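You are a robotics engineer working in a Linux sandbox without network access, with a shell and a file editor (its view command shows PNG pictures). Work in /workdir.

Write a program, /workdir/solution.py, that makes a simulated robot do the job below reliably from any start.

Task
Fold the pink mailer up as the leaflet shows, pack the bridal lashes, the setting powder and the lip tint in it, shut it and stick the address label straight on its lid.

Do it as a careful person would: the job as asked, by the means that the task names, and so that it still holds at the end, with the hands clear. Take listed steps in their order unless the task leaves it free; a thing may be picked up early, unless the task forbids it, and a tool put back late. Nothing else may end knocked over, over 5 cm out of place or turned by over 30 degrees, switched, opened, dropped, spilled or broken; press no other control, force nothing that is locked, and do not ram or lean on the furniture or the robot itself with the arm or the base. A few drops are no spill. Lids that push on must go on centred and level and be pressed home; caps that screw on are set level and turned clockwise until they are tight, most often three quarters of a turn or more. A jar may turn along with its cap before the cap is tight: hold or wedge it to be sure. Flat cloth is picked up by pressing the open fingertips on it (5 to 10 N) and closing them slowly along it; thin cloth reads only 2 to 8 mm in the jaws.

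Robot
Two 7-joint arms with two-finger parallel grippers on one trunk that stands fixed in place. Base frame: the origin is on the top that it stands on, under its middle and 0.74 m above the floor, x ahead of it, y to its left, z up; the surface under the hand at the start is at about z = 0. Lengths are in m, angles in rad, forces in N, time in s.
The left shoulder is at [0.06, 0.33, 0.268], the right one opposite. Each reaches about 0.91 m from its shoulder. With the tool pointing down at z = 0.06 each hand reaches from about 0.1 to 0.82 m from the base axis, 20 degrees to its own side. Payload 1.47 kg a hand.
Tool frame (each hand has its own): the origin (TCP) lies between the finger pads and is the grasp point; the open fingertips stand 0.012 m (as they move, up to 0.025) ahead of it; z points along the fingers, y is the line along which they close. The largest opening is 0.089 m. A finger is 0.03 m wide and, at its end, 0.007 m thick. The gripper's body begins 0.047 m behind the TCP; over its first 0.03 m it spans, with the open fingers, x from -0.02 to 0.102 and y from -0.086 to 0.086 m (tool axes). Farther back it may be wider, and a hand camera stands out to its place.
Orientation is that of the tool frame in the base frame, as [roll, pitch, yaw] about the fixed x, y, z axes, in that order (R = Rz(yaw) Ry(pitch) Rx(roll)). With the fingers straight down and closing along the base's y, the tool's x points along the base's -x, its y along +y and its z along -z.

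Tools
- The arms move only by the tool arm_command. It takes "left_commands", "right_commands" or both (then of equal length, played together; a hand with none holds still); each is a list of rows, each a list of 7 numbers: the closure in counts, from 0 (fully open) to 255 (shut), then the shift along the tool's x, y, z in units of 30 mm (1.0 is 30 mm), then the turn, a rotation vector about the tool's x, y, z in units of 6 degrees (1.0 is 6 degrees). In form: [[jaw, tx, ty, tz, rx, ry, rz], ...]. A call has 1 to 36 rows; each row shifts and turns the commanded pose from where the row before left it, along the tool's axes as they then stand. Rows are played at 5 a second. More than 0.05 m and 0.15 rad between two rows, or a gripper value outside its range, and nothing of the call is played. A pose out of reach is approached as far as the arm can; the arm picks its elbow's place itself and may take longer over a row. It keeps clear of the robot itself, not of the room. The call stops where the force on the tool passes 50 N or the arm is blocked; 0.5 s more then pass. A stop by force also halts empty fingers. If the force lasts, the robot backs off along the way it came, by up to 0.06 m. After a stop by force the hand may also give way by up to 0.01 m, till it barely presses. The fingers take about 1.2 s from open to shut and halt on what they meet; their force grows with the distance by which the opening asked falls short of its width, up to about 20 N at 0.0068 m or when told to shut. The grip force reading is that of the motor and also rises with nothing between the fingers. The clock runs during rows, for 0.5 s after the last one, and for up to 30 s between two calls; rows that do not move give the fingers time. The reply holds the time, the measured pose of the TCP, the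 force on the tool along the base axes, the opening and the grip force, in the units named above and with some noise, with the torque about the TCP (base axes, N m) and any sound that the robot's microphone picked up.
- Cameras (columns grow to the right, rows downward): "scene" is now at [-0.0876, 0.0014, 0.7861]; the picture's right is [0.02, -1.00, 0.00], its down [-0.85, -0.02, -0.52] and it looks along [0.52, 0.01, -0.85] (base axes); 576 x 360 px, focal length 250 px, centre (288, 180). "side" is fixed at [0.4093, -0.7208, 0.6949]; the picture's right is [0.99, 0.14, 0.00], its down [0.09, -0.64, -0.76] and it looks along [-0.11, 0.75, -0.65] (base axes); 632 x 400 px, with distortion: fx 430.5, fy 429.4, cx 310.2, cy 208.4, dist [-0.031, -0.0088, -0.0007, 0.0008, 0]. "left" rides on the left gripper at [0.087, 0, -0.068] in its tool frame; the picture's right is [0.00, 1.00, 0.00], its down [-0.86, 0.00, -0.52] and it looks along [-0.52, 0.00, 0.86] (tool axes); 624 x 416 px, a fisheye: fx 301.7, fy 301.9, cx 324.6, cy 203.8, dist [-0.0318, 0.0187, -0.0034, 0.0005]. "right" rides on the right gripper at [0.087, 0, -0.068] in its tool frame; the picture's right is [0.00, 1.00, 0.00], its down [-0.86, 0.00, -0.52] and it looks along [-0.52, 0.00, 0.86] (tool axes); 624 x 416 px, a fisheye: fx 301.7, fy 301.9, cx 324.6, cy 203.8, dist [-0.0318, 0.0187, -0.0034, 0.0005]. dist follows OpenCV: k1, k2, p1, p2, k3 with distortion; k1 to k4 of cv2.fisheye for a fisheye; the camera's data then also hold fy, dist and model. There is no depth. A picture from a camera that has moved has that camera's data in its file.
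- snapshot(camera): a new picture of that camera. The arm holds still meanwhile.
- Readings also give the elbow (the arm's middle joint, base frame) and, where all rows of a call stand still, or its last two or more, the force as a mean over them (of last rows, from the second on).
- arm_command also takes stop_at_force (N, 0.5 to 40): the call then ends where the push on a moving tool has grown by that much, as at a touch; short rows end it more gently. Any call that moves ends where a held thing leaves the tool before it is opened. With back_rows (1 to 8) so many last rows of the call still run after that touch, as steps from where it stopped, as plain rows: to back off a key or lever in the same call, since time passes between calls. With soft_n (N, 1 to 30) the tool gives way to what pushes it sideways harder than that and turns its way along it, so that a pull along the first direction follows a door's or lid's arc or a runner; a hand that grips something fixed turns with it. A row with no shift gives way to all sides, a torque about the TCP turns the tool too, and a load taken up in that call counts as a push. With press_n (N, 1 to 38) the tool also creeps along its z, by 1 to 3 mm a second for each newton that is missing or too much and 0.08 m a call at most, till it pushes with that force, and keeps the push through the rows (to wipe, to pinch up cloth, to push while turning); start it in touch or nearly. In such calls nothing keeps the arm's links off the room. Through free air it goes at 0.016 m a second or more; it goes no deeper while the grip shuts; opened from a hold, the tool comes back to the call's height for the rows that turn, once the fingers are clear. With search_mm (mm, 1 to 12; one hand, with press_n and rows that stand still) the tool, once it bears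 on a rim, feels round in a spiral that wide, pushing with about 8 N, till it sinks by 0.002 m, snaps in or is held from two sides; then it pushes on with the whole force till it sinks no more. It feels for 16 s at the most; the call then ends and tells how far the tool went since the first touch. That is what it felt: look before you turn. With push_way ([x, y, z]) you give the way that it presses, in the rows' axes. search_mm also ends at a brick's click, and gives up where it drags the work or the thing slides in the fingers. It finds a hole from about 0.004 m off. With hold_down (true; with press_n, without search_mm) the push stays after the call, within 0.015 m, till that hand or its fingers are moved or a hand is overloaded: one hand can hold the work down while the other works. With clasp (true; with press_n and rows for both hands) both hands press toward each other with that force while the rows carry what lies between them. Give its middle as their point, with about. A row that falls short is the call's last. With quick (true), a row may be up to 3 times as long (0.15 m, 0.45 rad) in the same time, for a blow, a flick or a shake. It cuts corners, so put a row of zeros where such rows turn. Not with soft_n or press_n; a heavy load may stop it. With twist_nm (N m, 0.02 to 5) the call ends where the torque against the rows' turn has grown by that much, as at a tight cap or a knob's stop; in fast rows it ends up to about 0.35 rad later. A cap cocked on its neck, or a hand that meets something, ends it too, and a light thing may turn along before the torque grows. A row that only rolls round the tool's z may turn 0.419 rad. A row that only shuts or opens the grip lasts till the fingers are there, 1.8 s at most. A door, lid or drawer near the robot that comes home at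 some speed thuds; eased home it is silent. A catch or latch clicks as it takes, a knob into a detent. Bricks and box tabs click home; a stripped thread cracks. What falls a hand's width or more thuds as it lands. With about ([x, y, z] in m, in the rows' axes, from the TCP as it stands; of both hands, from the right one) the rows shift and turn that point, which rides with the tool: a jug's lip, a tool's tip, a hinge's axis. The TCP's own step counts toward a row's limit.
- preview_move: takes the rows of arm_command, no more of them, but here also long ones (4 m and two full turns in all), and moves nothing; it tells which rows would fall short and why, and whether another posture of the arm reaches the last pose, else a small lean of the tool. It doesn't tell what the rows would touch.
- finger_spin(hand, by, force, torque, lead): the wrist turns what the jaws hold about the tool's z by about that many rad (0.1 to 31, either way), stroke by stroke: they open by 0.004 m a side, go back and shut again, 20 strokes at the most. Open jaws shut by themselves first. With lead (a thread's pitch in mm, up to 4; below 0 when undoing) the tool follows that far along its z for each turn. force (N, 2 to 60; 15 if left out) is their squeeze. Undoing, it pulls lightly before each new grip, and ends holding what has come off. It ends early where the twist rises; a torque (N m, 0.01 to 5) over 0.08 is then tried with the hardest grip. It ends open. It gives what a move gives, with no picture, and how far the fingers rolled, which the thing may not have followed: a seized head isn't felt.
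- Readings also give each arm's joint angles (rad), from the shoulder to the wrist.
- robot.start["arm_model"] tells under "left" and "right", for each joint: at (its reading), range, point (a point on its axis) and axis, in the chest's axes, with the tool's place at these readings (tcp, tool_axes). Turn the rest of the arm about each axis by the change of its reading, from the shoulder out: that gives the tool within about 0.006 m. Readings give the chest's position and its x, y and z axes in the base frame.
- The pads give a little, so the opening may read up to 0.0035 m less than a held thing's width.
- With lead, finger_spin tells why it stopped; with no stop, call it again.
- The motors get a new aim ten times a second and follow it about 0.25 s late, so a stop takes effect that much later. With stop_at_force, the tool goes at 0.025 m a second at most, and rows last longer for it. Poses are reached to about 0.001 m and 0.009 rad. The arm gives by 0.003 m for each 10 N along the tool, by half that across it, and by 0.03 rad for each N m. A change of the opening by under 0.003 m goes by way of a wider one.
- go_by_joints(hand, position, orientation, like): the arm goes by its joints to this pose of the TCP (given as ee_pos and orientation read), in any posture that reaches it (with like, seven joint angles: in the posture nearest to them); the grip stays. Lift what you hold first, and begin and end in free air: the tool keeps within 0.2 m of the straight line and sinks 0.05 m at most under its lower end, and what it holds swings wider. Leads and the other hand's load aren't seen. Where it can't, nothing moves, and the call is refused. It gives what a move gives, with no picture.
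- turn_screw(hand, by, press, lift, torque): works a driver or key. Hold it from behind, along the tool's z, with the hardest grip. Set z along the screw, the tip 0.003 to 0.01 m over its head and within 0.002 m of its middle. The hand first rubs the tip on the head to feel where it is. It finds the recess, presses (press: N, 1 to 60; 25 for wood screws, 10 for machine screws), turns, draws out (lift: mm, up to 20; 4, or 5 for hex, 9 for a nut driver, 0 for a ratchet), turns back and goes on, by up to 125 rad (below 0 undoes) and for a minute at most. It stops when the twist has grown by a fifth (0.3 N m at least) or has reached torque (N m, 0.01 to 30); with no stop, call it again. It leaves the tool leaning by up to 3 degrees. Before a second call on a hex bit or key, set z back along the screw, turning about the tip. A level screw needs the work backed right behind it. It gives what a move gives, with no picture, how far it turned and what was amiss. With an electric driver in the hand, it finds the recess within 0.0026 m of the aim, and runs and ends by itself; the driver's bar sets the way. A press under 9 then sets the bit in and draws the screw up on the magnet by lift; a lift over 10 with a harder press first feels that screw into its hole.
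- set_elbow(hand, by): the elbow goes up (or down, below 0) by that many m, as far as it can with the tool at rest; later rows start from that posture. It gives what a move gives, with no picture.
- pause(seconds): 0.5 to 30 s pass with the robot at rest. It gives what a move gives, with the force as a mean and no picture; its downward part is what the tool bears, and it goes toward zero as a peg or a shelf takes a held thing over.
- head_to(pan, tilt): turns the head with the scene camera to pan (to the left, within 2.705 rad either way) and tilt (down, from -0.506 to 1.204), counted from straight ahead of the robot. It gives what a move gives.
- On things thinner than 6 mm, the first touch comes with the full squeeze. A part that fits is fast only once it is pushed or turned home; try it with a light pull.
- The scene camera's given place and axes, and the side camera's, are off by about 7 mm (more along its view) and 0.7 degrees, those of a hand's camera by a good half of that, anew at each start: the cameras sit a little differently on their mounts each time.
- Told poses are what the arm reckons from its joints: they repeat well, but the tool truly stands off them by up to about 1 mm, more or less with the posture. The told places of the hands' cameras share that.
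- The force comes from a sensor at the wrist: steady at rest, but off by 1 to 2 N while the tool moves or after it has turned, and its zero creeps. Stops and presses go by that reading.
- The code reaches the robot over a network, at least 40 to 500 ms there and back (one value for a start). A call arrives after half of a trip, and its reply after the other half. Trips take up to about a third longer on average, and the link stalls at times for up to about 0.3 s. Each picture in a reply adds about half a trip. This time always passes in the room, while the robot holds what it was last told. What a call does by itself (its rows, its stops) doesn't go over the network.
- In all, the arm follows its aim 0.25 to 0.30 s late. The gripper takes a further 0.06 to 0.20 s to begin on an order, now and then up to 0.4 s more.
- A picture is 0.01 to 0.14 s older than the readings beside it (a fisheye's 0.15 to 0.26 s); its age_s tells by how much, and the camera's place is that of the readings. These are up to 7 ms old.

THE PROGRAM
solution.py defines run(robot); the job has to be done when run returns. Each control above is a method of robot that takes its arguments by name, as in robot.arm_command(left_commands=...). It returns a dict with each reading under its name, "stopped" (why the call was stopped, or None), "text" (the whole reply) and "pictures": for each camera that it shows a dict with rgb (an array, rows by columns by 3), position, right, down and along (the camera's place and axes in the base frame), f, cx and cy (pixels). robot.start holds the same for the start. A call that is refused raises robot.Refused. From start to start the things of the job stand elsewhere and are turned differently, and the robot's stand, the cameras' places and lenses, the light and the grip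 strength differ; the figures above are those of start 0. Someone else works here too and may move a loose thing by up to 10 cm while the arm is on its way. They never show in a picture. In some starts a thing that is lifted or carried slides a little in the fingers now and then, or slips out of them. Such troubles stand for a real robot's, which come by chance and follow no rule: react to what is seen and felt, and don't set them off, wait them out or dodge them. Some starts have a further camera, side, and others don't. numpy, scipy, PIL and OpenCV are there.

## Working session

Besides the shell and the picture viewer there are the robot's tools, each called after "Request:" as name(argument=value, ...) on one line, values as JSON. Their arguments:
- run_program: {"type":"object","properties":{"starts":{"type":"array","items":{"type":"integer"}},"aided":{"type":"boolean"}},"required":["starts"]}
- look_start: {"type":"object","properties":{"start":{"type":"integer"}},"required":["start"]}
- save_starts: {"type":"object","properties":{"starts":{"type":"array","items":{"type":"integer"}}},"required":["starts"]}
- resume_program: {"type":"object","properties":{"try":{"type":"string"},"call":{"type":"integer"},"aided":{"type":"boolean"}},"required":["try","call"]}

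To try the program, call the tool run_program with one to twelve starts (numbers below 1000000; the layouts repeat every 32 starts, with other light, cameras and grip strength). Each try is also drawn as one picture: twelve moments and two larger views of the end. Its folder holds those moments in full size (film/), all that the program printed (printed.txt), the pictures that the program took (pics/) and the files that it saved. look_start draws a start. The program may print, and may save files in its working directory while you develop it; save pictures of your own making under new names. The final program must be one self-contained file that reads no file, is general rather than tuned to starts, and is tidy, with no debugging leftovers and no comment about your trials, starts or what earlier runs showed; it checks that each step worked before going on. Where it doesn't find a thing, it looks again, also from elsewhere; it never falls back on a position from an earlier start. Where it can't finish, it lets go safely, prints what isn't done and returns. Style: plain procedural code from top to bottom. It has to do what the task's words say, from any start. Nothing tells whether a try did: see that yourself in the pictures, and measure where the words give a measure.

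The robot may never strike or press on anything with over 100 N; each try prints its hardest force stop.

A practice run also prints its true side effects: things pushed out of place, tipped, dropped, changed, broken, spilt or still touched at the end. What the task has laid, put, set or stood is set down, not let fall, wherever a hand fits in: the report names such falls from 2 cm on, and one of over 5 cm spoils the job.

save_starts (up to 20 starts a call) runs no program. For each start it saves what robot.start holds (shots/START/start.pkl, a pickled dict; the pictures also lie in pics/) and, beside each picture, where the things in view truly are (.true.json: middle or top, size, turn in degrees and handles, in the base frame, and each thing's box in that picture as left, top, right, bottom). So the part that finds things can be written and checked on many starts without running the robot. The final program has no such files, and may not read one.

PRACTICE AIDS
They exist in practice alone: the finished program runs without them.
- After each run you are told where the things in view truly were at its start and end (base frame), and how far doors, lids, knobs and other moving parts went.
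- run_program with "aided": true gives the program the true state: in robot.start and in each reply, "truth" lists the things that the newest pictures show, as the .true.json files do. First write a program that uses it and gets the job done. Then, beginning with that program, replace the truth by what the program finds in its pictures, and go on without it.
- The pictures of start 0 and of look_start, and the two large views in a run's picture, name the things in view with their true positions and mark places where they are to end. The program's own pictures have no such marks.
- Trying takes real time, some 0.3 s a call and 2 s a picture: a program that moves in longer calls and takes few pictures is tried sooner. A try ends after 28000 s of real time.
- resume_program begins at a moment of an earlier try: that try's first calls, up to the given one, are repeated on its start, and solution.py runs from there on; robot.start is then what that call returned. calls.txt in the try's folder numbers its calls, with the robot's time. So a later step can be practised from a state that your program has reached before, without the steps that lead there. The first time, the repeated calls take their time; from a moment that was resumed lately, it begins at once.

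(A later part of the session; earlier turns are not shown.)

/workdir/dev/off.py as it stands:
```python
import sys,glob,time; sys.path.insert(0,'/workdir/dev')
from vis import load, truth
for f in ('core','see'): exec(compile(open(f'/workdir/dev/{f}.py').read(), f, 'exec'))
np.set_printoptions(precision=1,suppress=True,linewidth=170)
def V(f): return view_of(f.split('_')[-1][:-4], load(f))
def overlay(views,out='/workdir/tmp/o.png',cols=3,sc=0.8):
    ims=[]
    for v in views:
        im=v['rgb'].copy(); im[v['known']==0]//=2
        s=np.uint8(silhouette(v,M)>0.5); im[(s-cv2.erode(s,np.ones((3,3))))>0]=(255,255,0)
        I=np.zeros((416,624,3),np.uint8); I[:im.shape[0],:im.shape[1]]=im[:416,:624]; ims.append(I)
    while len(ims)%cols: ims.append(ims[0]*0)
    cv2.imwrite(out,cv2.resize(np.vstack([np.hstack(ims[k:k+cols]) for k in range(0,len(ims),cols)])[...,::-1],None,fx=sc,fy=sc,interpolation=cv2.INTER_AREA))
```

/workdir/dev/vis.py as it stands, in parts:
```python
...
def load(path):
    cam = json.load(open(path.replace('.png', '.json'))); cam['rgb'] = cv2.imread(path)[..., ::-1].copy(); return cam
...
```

```bash
cd /workdir && cat dev/see.py
```

```text
# ---------------------------------------------------------------- the mailer's shape

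def panel(parent, hinge, axis, corners, mirror=False):
    """A panel of the flat blank: the panel it hangs on, its crease, and its outline on three layers of the card."""
    corners = np.array(corners + [(-x, y) for x, y in corners[::-1]] * mirror, float)
    edge = np.vstack([np.linspace(a, b, int(np.linalg.norm(b - a) // 28) + 1, endpoint=False)
                      for a, b in zip(corners, np.roll(corners, -1, 0))])
    return parent, np.r_[hinge, 1.5], np.r_[axis, 0], np.array([np.c_[edge, np.full(len(edge), z)] for z in (0.2, 1.5, 2.8)])


def blank():
    panels = {'base': panel(None, (0, 51.5), (-1, 0), [(93.3, -51.5), (93.3, 51.5)], True),
              'front': panel('base', (0, -51.5), (-1, 0), [(90, -51.5), (90, -120.3), (10, -120.3), (5, -112)], True),
              'back': panel('base', (0, 51.5), (1, 0), [(90, 51.5), (90, 120.4)], True),
              'lid': panel('back', (0, 120.4), (1, 0), [(82, 120.4), (82, 220.1)], True),
              'tuck': panel('lid', (0, 220.1), (1, 0), [(77, 220.1), (77, 262), (70.5, 275.5), (57, 282)], True)}
    for name, parent, corners in (('wing', 'lid', [(82, 122), (120, 141), (141, 165), (141, 192), (82, 212)]),
                                  ('front ear', 'front', [(90, -55.5), (135.5, -55.5), (135.5, -101), (111, -117), (90, -117)]),
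                                  ('back ear', 'back', [(90, 55.5), (135.5, 55.5), (135.5, 101), (111, 117), (90, 117)]),
                                  ('outer', 'base', [(93.3, -53), (162.3, -53), (162.3, 53), (93.3, 53)]),
                                  ('top', 'outer', [(162.3, -50), (169.3, -50), (169.3, 50), (162.3, 50)]),
                                  ('inner', 'top', [(169.3, -49.2), (236.4, -46.1), (236.4, 46.1), (169.3, 49.2)])):
        for side in SIDES:
            panels[name, side] = panel(parent if parent in panels else (parent, side), (side * corners[0][0], 0), (0, -side),
                                       [(side * x, y) for x, y in corners])
    return panels


PANELS = blank()


def folded(state):
    """Each panel's outline in the mailer's frame, with the creases bent as the state says."""
    frames, outlines = {None: (np.eye(3), np.zeros(3))}, {}
    for name, (parent, hinge, axis, outline) in PANELS.items():
        axes, origin = frames[parent]
        bent = axes @ turn(axis, state.get(name, 0))
        frames[name] = bent, origin + (axes - bent) @ hinge
        outlines[name] = outline @ bent.T + frames[name][1]
    return outlines


# ---------------------------------------------------------------- seeing

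def view_of(camera, picture):
    """A picture with its redness, blueness and brightness against the table's green, and how pink each pixel is."""
    logs = np.log(cv2.GaussianBlur(picture['rgb'].astype(np.float32), (0, 0), 0.7) + 8)
    red, blue, light = logs[..., 0] - logs[..., 1], logs[..., 2] - logs[..., 1], logs[..., 1]
    if camera not in S['table']:
        greenish = (light > 4.3) & (np.maximum(red, blue) < 0.04) & (red + blue < -0.12)
        counts, reds, blues = np.histogram2d(red[greenish], blue[greenish], 100, [(-0.4, 0.1)] * 2)
        peak = np.unravel_index(cv2.GaussianBlur(counts, (0, 0), 2).argmax(), counts.shape)
        S['table'][camera] = float(reds[peak[0]]), float(blues[peak[1]]), float(np.percentile(light[greenish], 70))
    red, blue, light = (layer - table for layer, table in zip((red, blue, light), S['table'][camera]))
    pinkness = np.minimum(red / 0.44, (red + 2 * blue) / 0.74)
    ground = (light > -1.45) & ((pinkness < 0.14) | (blue < 0.02) & (red < 0.26))
    known = cv2.morphologyEx(np.uint8(ground | (pinkness > 0.7) & (light + red > -1.3)), cv2.MORPH_OPEN, np.ones((2, 2)))
    known = cv2.morphologyEx(known, cv2.MORPH_CLOSE, np.ones((7, 7)))
    if camera in HANDS:
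        known[int(picture['cy'] + 0.55 * picture['f']):] = 0
    return dict(picture, camera=camera, red=red, blue=blue, light=light, known=np.float32(known),
                pink=np.clip((pinkness - 0.25) / 0.5, 0, 1), green=(light > -1.45) & (np.hypot(red, blue) < 0.08))


def camera_pose(view, state):
    """A view's place and axes. The state holds how far each camera sits off what is told."""
    error = np.array([state.get((view['camera'], k), 0) for k in range(6)])
    axes = np.array([view['right'], view['down'], view['along']]).T
    return 1000 * np.array(view['position']) + axes @ error[:3], axes @ turn(error[3:], 0.2)


def project(view, points, state=M):
    """The pixels of points of the base frame."""
    place, axes = camera_pose(view, state)
    seen = (points - place) @ axes
    if view.get('model') == 'fisheye':
        radius = np.hypot(seen[..., 0], seen[..., 1]) + 1e-9
        angle = np.arctan2(radius, seen[..., 2])
        scale = angle * np.polyval([*view['dist'][::-1], 1], angle ** 2) / radius
    else:
        scale = 1 / np.maximum(seen[..., 2], 1)
    return seen[..., :2] * scale[..., None] * (view['f'], view.get('fy', view['f'])) + (view['cx'], view['cy'])


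def cast(view, pixels, height):
    """Where the rays of pixels meet a level plane."""
    place, axes = camera_pose(view, M)
    flat = (pixels - np.array([view['cx'], view['cy']], float)) / (view['f'], view.get('fy', view['f']))
    if view.get('model') == 'fisheye':
        flat = cv2.fisheye.undistortPoints(flat[None], np.eye(3), np.array(view['dist'], float))[0]
    rays = np.c_[flat, np.ones(len(flat))] @ axes.T
    return place + rays * (height - place[2]) / np.minimum(rays[:, 2:], -0.05)


def from_above(view, layer, centre, reach, cell):
    """A layer of a view as a square map of the level plane about a point: x along its columns, y along its rows."""
    steps = np.arange(-reach, reach + cell / 2, cell)
    pixels = project(view, np.stack(np.meshgrid(steps, steps, 0.0), -1)[:, :, 0] + centre).astype(np.float32)
    return cv2.remap(np.float32(layer), pixels, None, cv2.INTER_LINEAR)


def silhouette(view, state):
    outlines = [layer for outline in folded(state).values() for layer in outline]
    pixels = project(view, np.vstack(outlines) @ turn('z', state['yaw']).T + (state['x'], state['y'], 0), state)
    image = np.zeros(2 * np.array(view['pink'].shape), np.uint8)
    for polygon in np.split(np.int32(np.clip(pixels, -2000, 2000) * 32 + 8.5), np.cumsum([len(o) for o in outlines])[:-1]):
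        cv2.fillPoly(image, [polygon], 255, cv2.LINE_8, 4)
    return cv2.resize(image, None, fx=0.5, fy=0.5, interpolation=cv2.INTER_AREA) / np.float32(255)


def misfit(view, state, blur):
    wrong = (silhouette(view, state) - view['pink']) * view['known']
    return cv2.GaussianBlur(cv2.resize(wrong, None, fx=1 / blur, fy=1 / blur, interpolation=cv2.INTER_AREA), (0, 0), 1).ravel()


def fit(views, doubts, blurs=(16, 8, 4, 2)):
    """Adjusts the doubted entries of M, each with its likely error, till the mailer's outline matches the views."""
    keys, firmness = list(doubts), 1 / np.array(list(doubts.values()), float) ** 2
    prior = np.array([M[key] for key in keys])
    for blur in blurs:
        for _ in range(8):
            normal, pull = np.diag(firmness), firmness * (prior - [M[key] for key in keys])
            for view in views:
                wrong = misfit(view, M, blur)
                slopes = np.zeros((len(keys), len(wrong)), np.float32)
                for k, key in enumerate(keys):
                    if key[0] not in S['table'] or key[0] == view['camera']:
                        more, less = (misfit(view, {**M, key: M[key] + step * blur}, blur) for step in (0.35, -0.35))
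                        slopes[k] = (more - less) / (0.7 * blur)
                weighed = slopes * (blur ** 3 / 4 / (1 + 40 / blur * wrong ** 2))
                normal, pull = normal + weighed @ slopes.T, pull - weighed @ wrong
            change = np.clip(np.linalg.solve(normal, pull), -1.5 * blur, 1.5 * blur)
            for key, by in zip(keys, change):
                M[key] += by
            if abs(change).max() < 0.3 * blur:
                break


def find_blank(view):
    """Sets the flat blank's place from one wide view."""
    centre, cell = np.array([220.0, 0, 3]), 6
    evidence = from_above(view, (2 * view['pink'] - 1) * view['known'], centre, 600, cell)
    matches = []
    for yaw in range(-180, 180, 5):
        shape = np.zeros((105, 105), np.float32)
        for outline in folded({}).values():
            cv2.fillPoly(shape, [np.int32((outline[0] @ turn('z', yaw).T)[:, :2] / cell + 52.5)], 1)
        _, score, _, corner = cv2.minMaxLoc(cv2.matchTemplate(evidence, 2 * shape - cv2.dilate(shape, np.ones((7, 7))), cv2.TM_CCORR))
        matches.append((score / shape.sum(), *(centre[:2] - 600 + cell * (np.array(corner) + 52)), yaw))
    score, M['x'], M['y'], M['yaw'] = max(matches)
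    return score


def colour_of(view, name, slack):
    red, blue, light = view['red'], view['blue'], view['light']
    return np.uint8({POWDER: (light < 1.2 * slack - 0.6) & (red > 0) & (red < 0.42 + slack / 2) & (blue < 0.3),
                     LASHES: (red < slack / 3 - 0.12) & (blue > -0.05) & (blue < 0.24),
                     TINT: (red > 0.15) & (blue > 0.3 - slack / 3) & (blue > 0.8 * red),
                     LABEL: (light > -0.1 - slack) & (red + blue > 0.1) & (red > -0.05) & (red < 0.29)}[name])


def shows(view, name, centre):
    return from_above(view, colour_of(view, name, 0.15), centre, SIZE[name][1] / 2, 2).mean() > 0.25


def patches(view, name, top):
    """Each patch with a thing's colour and about its size, as points of the plane of its top."""
    for slack in (-0.25, 0, 0.25):
        coloured = cv2.morphologyEx(colour_of(view, name, slack), cv2.MORPH_CLOSE, np.ones((3, 3)))
        for contour in cv2.findContours(coloured, cv2.RETR_LIST, cv2.CHAIN_APPROX_NONE)[0]:
            if cv2.contourArea(contour, oriented=True) > -60:
                continue
            rim = cast(view, contour[:, 0], top)
            if 40 < np.ptp(rim, axis=0).max() < 150:
                filled = from_above(view, cv2.drawContours(0 * coloured, [contour], 0, 1, -1), rim.mean(0), 80, 1) > 0.5
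                smooth = cv2.morphologyEx(np.uint8(filled), cv2.MORPH_OPEN, cv2.getStructuringElement(cv2.MORPH_ELLIPSE, (15, 15)))
                if smooth.any():
                    yield rim.mean(0) + np.pad(np.argwhere(smooth.T) - 80, ((0, 0), (0, 1)))


def sightings(view, name, top):
    """The likeness, top centre and yaw of each patch that may be the thing. A label has its feeder to its left."""
    for points in patches(view, name, top):
        centre, sides, yaw = cv2.minAreaRect(np.float32(points[:, :2]))
        centre, yaw = np.r_[centre, top], yaw + 90 * (sides[0] < sides[1])
        wrong = np.r_[np.sort(sides)[::-1] - SIZE[name][:2], 60 * (1 - len(points) / np.prod(sides))]
        sight = 1000 * np.array(view['position']) - centre
        likeness = np.exp(-wrong @ wrong / (90 if name == LABEL else 250)) * sight[2] / np.linalg.norm(sight)
        if name == LABEL:
            slate = (view['light'] < -0.25) & (view['blue'] > 0.05) & (view['blue'] < 0.28) & (view['red'] < 0.25)
            backing, yaw = max((from_above(view, slate, centre + 60 * heading(way + 90), 24, 4).mean(), way) for way in (yaw, yaw + 180))
            likeness *= backing
        if likeness > 0.15:
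            yield likeness, centre, yaw


def find(views, name, top, near=None):
    """The top centre and yaw of a thing as the views back them best, or None."""
    seen = [sighting for view in views for sighting in sightings(view, name, top)]
    backing = [sum(other[0] * np.exp(-np.linalg.norm(other[1] - centre) / 15) for other in seen)
               * (1 if near is None else np.exp(-np.sum((centre - near)[:2] ** 2) / 250 ** 2)) for _, centre, _ in seen]
    return seen[np.argmax(backing)][1:] if max(backing, default=0) > 0.3 else None


def look(*cameras):
    wait(0.5)
    return [view_of(camera, S['robot'].snapshot(camera=camera)['pictures'][camera]) for camera in cameras]


def bareness(views):
    """The share of the mailer's silhouette that isn't pink."""
    covered = [cv2.erode(silhouette(view, M), np.ones((4, 4))) * view['known'] for view in views]
    return sum((part * (1 - view['pink'])).sum() for part, view in zip(covered, views)) / (sum(part.sum() for part in covered) + 1)


def locate(*creases):
    """Looks where the mailer lies now and how far the named creases are bent; searches wider if it isn't as expected."""
    views, before = look(*HANDS, 'scene'), dict(M)
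    if S['packed'] and M['lid'] < 80:
        stack = to_base([(x, y, z) for x in (-56, 56) for y in (-28, 36) for z in (3, 74)])
        for view in views:
            cv2.fillConvexPoly(view['known'], cv2.convexHull(np.int32(project(view, stack))), 0)

    def wrongness(change):
        return sum((misfit(view, {**M, **change}, 4) ** 2).sum() for view in views)

    for shift in [None, 0 * UP] + [70 * heading(way) for way in range(0, 360, 60)]:
        if shift is not None:
            M.clear()
            M.update(before, x=before['x'] + shift[0], y=before['y'] + shift[1])
            creases = list(dict.fromkeys(['back', 'lid', *creases]))
            choices = [[{'base': base, 'back': back, 'lid': lid} for back in range(0, 91, 10) for lid in (-25, 0) for base in (0, back)]]
            for changes in choices + [[{crease: angle} for angle in range(-70 * (crease == 'lid'), 111, 10)] for crease in creases[1:]]:
                fit(views, {'x': 60, 'y': 60, 'yaw': 20}, (16, 8))
                M.update(min(changes, key=wrongness))
        fit(views, {'x': 30, 'y': 30, 'yaw': 15, **{crease: 15 for crease in [*creases] + ['base'] * bool(M['base'])}}, (8, 4, 2))
        if bareness(views) < 0.045:
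            return
    M.clear()
    M.update(before)
    raise Failed('the mailer does not look as it should')
```

```bash
cd /workdir && cat tmp/lay.py; cat tmp/ed.py; cat tmp/l.sh; python3 tmp/lay.py 6 7 8 16 18 19 9 11 23 29 13 28; python3 -c "
import pickle
T=pickle.load(open('tmp/TR.pkl','rb'))
print(type(T), list(T)[:5]); 
for k,v in T[6].items(): print(k,v)" | cut -c1-260 | head -40
```

```text
exec(open('/workdir/dev/off.py').read())
import pickle; TR=pickle.load(open('tmp/TR.pkl','rb')); ims=[]; k=0.3
for s in map(int,sys.argv[1:]):
    T=TR[s]; im=np.full((int(900*k),int(1400*k),3),255,np.uint8)
    P=lambda p:np.int32(np.c_[700-np.array(p)[:,1],650-np.array(p)[:,0]]*k)
    def rect(c,yaw,sx,sy,col): cv2.polylines(im,[P(c+np.array([(sx,sy,0),(-sx,sy,0),(-sx,-sy,0),(sx,-sy,0)])/2@turn('z',yaw).T)],True,col)
    for n,t in T.items():
        if 'mailer' not in n and 'size' in t: rect(1000*np.array(t['centre']),t['yaw'],*1000*np.array(t['size'][:2]),(0,160,0))
    c=1000*np.array(T[TINT]['centre']); rect(c,T[TINT]['yaw'],160,260,(255,0,0))
    c=1000*np.array(T[LABEL]['centre']); rect(c+61*heading(T[LABEL]['yaw']+90),T[LABEL]['yaw'],120,118,(0,0,0))
    for c,r in (((0,0),52),((60,330),64),((60,-330),64)): cv2.circle(im,tuple(P([c])[0]),int(r*k),(90,90,90),-1)
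    m=T['pink mailer']; M['x'],M['y'],M['yaw']=1000*m['centre'][0],1000*m['centre'][1],m['yaw']
    for o in folded({}).values(): cv2.polylines(im,[P(to_base(o[0]))],True,(0,0,255))
    for x in (200,400): cv2.polylines(im,[P([(x,-700),(x,700)])],False,(220,220,220))
    cv2.putText(im,str(s),(4,14),0,0.5,(0,0,255),1); im[0]=im[:,0]=0; ims.append(im)
    print(s,[(n[:9],np.int32(1000*np.array(t['centre'])).tolist(),t['yaw'])+((np.int32(1000*np.array(t['size'])).tolist(),t['tilt']) if 'leaf' in n else ()) for n,t in T.items() if n in('pink mailer',LABEL) or 'leaf' in n])
while len(ims)%3: ims.append(ims[0]*0)
cv2.imwrite('tmp/o.png',np.vstack([np.hstack(ims[i:i+3]) for i in range(0,len(ims),3)]))
def ed(f,*pairs):
    p=f'/workdir/dev/{f}.py'; s=open(p).read()
    for a,b in zip(pairs[::2],pairs[1::2]):
        assert s.count(a)==1,(f,s.count(a),a)
        s=s.replace(a,b)
    open(p,'w').write(s)
def fn(f,name,text):
    import re
    p=f'/workdir/dev/{f}.py'; s=open(p).read()
    a=s.index(f'\ndef {name}(')+1; m=re.search(r'\n\n\n(?=\S)',s[a:]); b=a+m.start()+1 if m else len(s)
    open(p,'w').write(s[:a]+text.strip('\n')+'\n'+s[b:] if text else s[:a-2]+s[b:])
#!/bin/bash
# l.sh RUN [n]: troubles of each start of a run
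for d in /workdir/runs/$1_start*; do echo "=== ${d##*/}"; awk '/^#/{h=$0;next} /!.*click|left the tool/{next} /!|FAIL|at fail|REFUSED|Error/{if(h)print h;h="";print}' $d/log.txt | sed 's/, approached as far as the arm can: row [0-9]*//; s/ (the readings are from after the stop)//; s/<module>:74//; s/the force on the tool passed its limit at/force/' | cut -c1-200 | head -${2:-8}; grep "^label\|^The mailer" $d/printed.txt; done
6 [('pink mail', [113, 135, 2], -86.0), ('address l', [73, -189, 76], -85.0), ('leaflet', [557, 137, 133], -89.0, [420, 193, 265], 0)]
7 [('pink mail', [85, 156, 2], -98.0), ('address l', [95, -164, 76], -63.0), ('leaflet', [587, 241, 133], -93.0, [420, 193, 265], 0)]
8 [('pink mail', [119, 165, 2], -79.0), ('address l', [13, -161, 76], -91.0), ('leaflet', [578, 193, 133], -90.0, [420, 193, 265], 0)]
16 [('pink mail', [130, 165, 2], -60.0), ('address l', [91, -215, 76], -69.0)]
18 [('pink mail', [69, 164, 2], -88.0), ('address l', [101, -183, 76], -67.0), ('leaflet', [524, 185, 133], -78.0, [420, 193, 265], 0)]
19 [('pink mail', [111, 164, 2], -65.0), ('address l', [39, -121, 76], -87.0), ('leaflet', [537, 228, 133], -88.0, [420, 193, 265], 0)]
9 [('pink mail', [108, -166, 2], -79.0), ('address l', [22, -465, 76], -110.0), ('leaflet', [572, -113, 133], -100.0, [420, 193, 265], 0)]
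11 [('pink mail', [76, -174, 2], -89.0), ('address l', [-3, -468, 76], -106.0), ('leaflet', [533, -136, 133], -85.0, [420, 193, 265], 0)]
23 [('pink mail', [122, -159, 2], -108.0), ('address l', [57, -494, 76], -82.0), ('leaflet', [528, -112, 133], -81.0, [420, 193, 265], 0)]
29 [('pink mail', [127, -141, 2], -107.0), ('address l', [24, -496, 76], -73.0), ('leaflet', [545, -116, 133], -94.0, [420, 193, 265], 0)]
13 [('pink mail', [260, 21, 2], 75.0), ('address l', [276, 324, 76], 107.0)]
28 [('pink mail', [280, 45, 2], 84.0), ('address l', [313, 369, 76], 97.0)]
<class 'dict'> [3, 22, 13, 30, 6]
pink mailer {'name': 'pink mailer', 'centre': [0.113, 0.135, 0.002], 'size': [0.186, 0.103, 0.003], 'yaw': -86.0, 'tilt': 0, 'foot_top_z': [0.0, 0.003], 'box': [17, -96, 174, 43]}
bridal lashes {'name': 'bridal lashes', 'centre': [0.197, 0.425, 0.013], 'size': [0.1, 0.05, 0.017], 'yaw': -85.0, 'tilt': 0, 'foot_top_z': [0.004, 0.021], 'box': [223, -51, 323, 4]}
pink mailer inside {'name': 'pink mailer inside', 'top': [0.117, 0.135, 0.003], 'size': [0.142, 0.076], 'yaw': -86.0}
setting powder {'name': 'setting powder', 'centre': [0.352, 0.439, 0.013], 'size': [0.056, 0.056, 0.017], 'yaw': -85.0, 'tilt': 0, 'foot_top_z': [0.004, 0.021], 'box': [264, 72, 318, 124]}
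lip tint {'name': 'lip tint', 'centre': [0.274, 0.432, 0.014], 'size': [0.105, 0.024, 0.019], 'yaw': -85.0, 'tilt': 0, 'foot_top_z': [0.004, 0.023], 'box': [236, 20, 331, 53]}
address label {'name': 'address label', 'centre': [0.073, -0.189, 0.076], 'size': [0.089, 0.044, 0.0], 'yaw': -85.0, 'tilt': 0, 'foot_top_z': [0.075, 0.076]}
leaflet {'name': 'leaflet', 'centre': [0.557, 0.137, 0.133], 'size': [0.42, 0.193, 0.265], 'yaw': -89.0, 'tilt': 0, 'foot_top_z': [0.0, 0.265], 'box': [-7, 174, 263, 410]}
pink mailer tuck flap {'name': 'pink mailer tuck flap', 'centre': [0.364, 0.151, 0.002], 'handles': [[0.387, 0.153, 0.002]], 'moves': 'turns', 'axis': [0.07, -1.0, 0.0], 'pivot': [0.333, 0.149, 0.002], 'now': -0.0, 'shut_open': [90.0, 0.0], 'box': [72, 91, 156
pink mailer right lid wing {'name': 'pink mailer right lid wing', 'centre': [0.29, 0.039, 0.002], 'handles': [[0.301, 0.013, 0.002]], 'moves': 'turns', 'axis': [-1.0, -0.07, 0.0], 'pivot': [0.287, 0.064, 0.002], 'now': 0.0, 'shut_open': [90.0, 0.0], 'box': [42
pink mailer lid {'name': 'pink mailer lid', 'centre': [0.283, 0.146, 0.002], 'moves': 'turns', 'axis': [0.07, -1.0, 0.0], 'pivot': [0.233, 0.143, 0.002], 'now': -0.0, 'shut_open': [90.0, 0.0], 'box': [49, 19, 163, 122]}
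pink mailer right back ear {'name': 'pink mailer right back ear', 'centre': [0.205, 0.028, 0.002], 'handles': [[0.202, 0.011, 0.002]], 'moves': 'turns', 'axis': [-1.0, -0.07, 0.0], 'pivot': [0.206, 0.051, 0.002], 'now': 0.0, 'shut_open': [90.0, 0.0], 'box': [2
folded pyjama top {'name': 'folded pyjama top', 'centre': [0.322, 0.716, 0.01], 'size': [0.215, 0.244, 0.021], 'yaw': -91.0, 'tilt': 0, 'foot_top_z': [-0.002, 0.022], 'box': [407, -20, 547, 161]}
shorts {'name': 'shorts', 'centre': [0.608, -0.231, 0.028], 'corners': [[0.49, -0.126, 0.016], [0.513, -0.296, 0.036], [0.714, -0.362, 0.006], [0.718, -0.177, 0.018]], 'top_z': 0.091, 'own_corners': [[0.533, -0.239, 0.001], [0.623, -0.138, 0.002], [0.573, -0.1
pink mailer back wall {'name': 'pink mailer back wall', 'centre': [0.199, 0.14, 0.002], 'moves': 'turns', 'axis': [0.07, -1.0, 0.0], 'pivot': [0.164, 0.138, 0.002], 'now': -0.0, 'shut_open': [90.0, 0.0], 'box': [16, 191, 64, 228]}
pink mailer left lid wing {'name': 'pink mailer left lid wing', 'centre': [0.275, 0.253, 0.002], 'handles': [[0.283, 0.28, 0.002]], 'moves': 'turns', 'axis': [1.0, 0.07, 0.0], 'pivot': [0.276, 0.228, 0.002], 'now': 0.0, 'shut_open': [90.0, 0.0], 'box': [122, 1
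order tray {'name': 'order tray', 'centre': [0.276, 0.432, 0.006], 'size': [0.16, 0.26, 0.011], 'yaw': -85.0, 'tilt': 0, 'foot_top_z': [0.0, 0.011], 'box': [178, -67, 360, 148]}
pyjama top {'name': 'pyjama top', 'centre': [0.629, 0.506, 0.035], 'corners': [[0.514, 0.536, 0.003], [0.68, 0.42, 0.059], [0.726, 0.503, 0.031], [0.611, 0.629, 0.005]], 'top_z': 0.103, 'own_corners': [[0.653, 0.446, 0.001], [0.606, 0.497, 0.001], [0.64, 0.612
```

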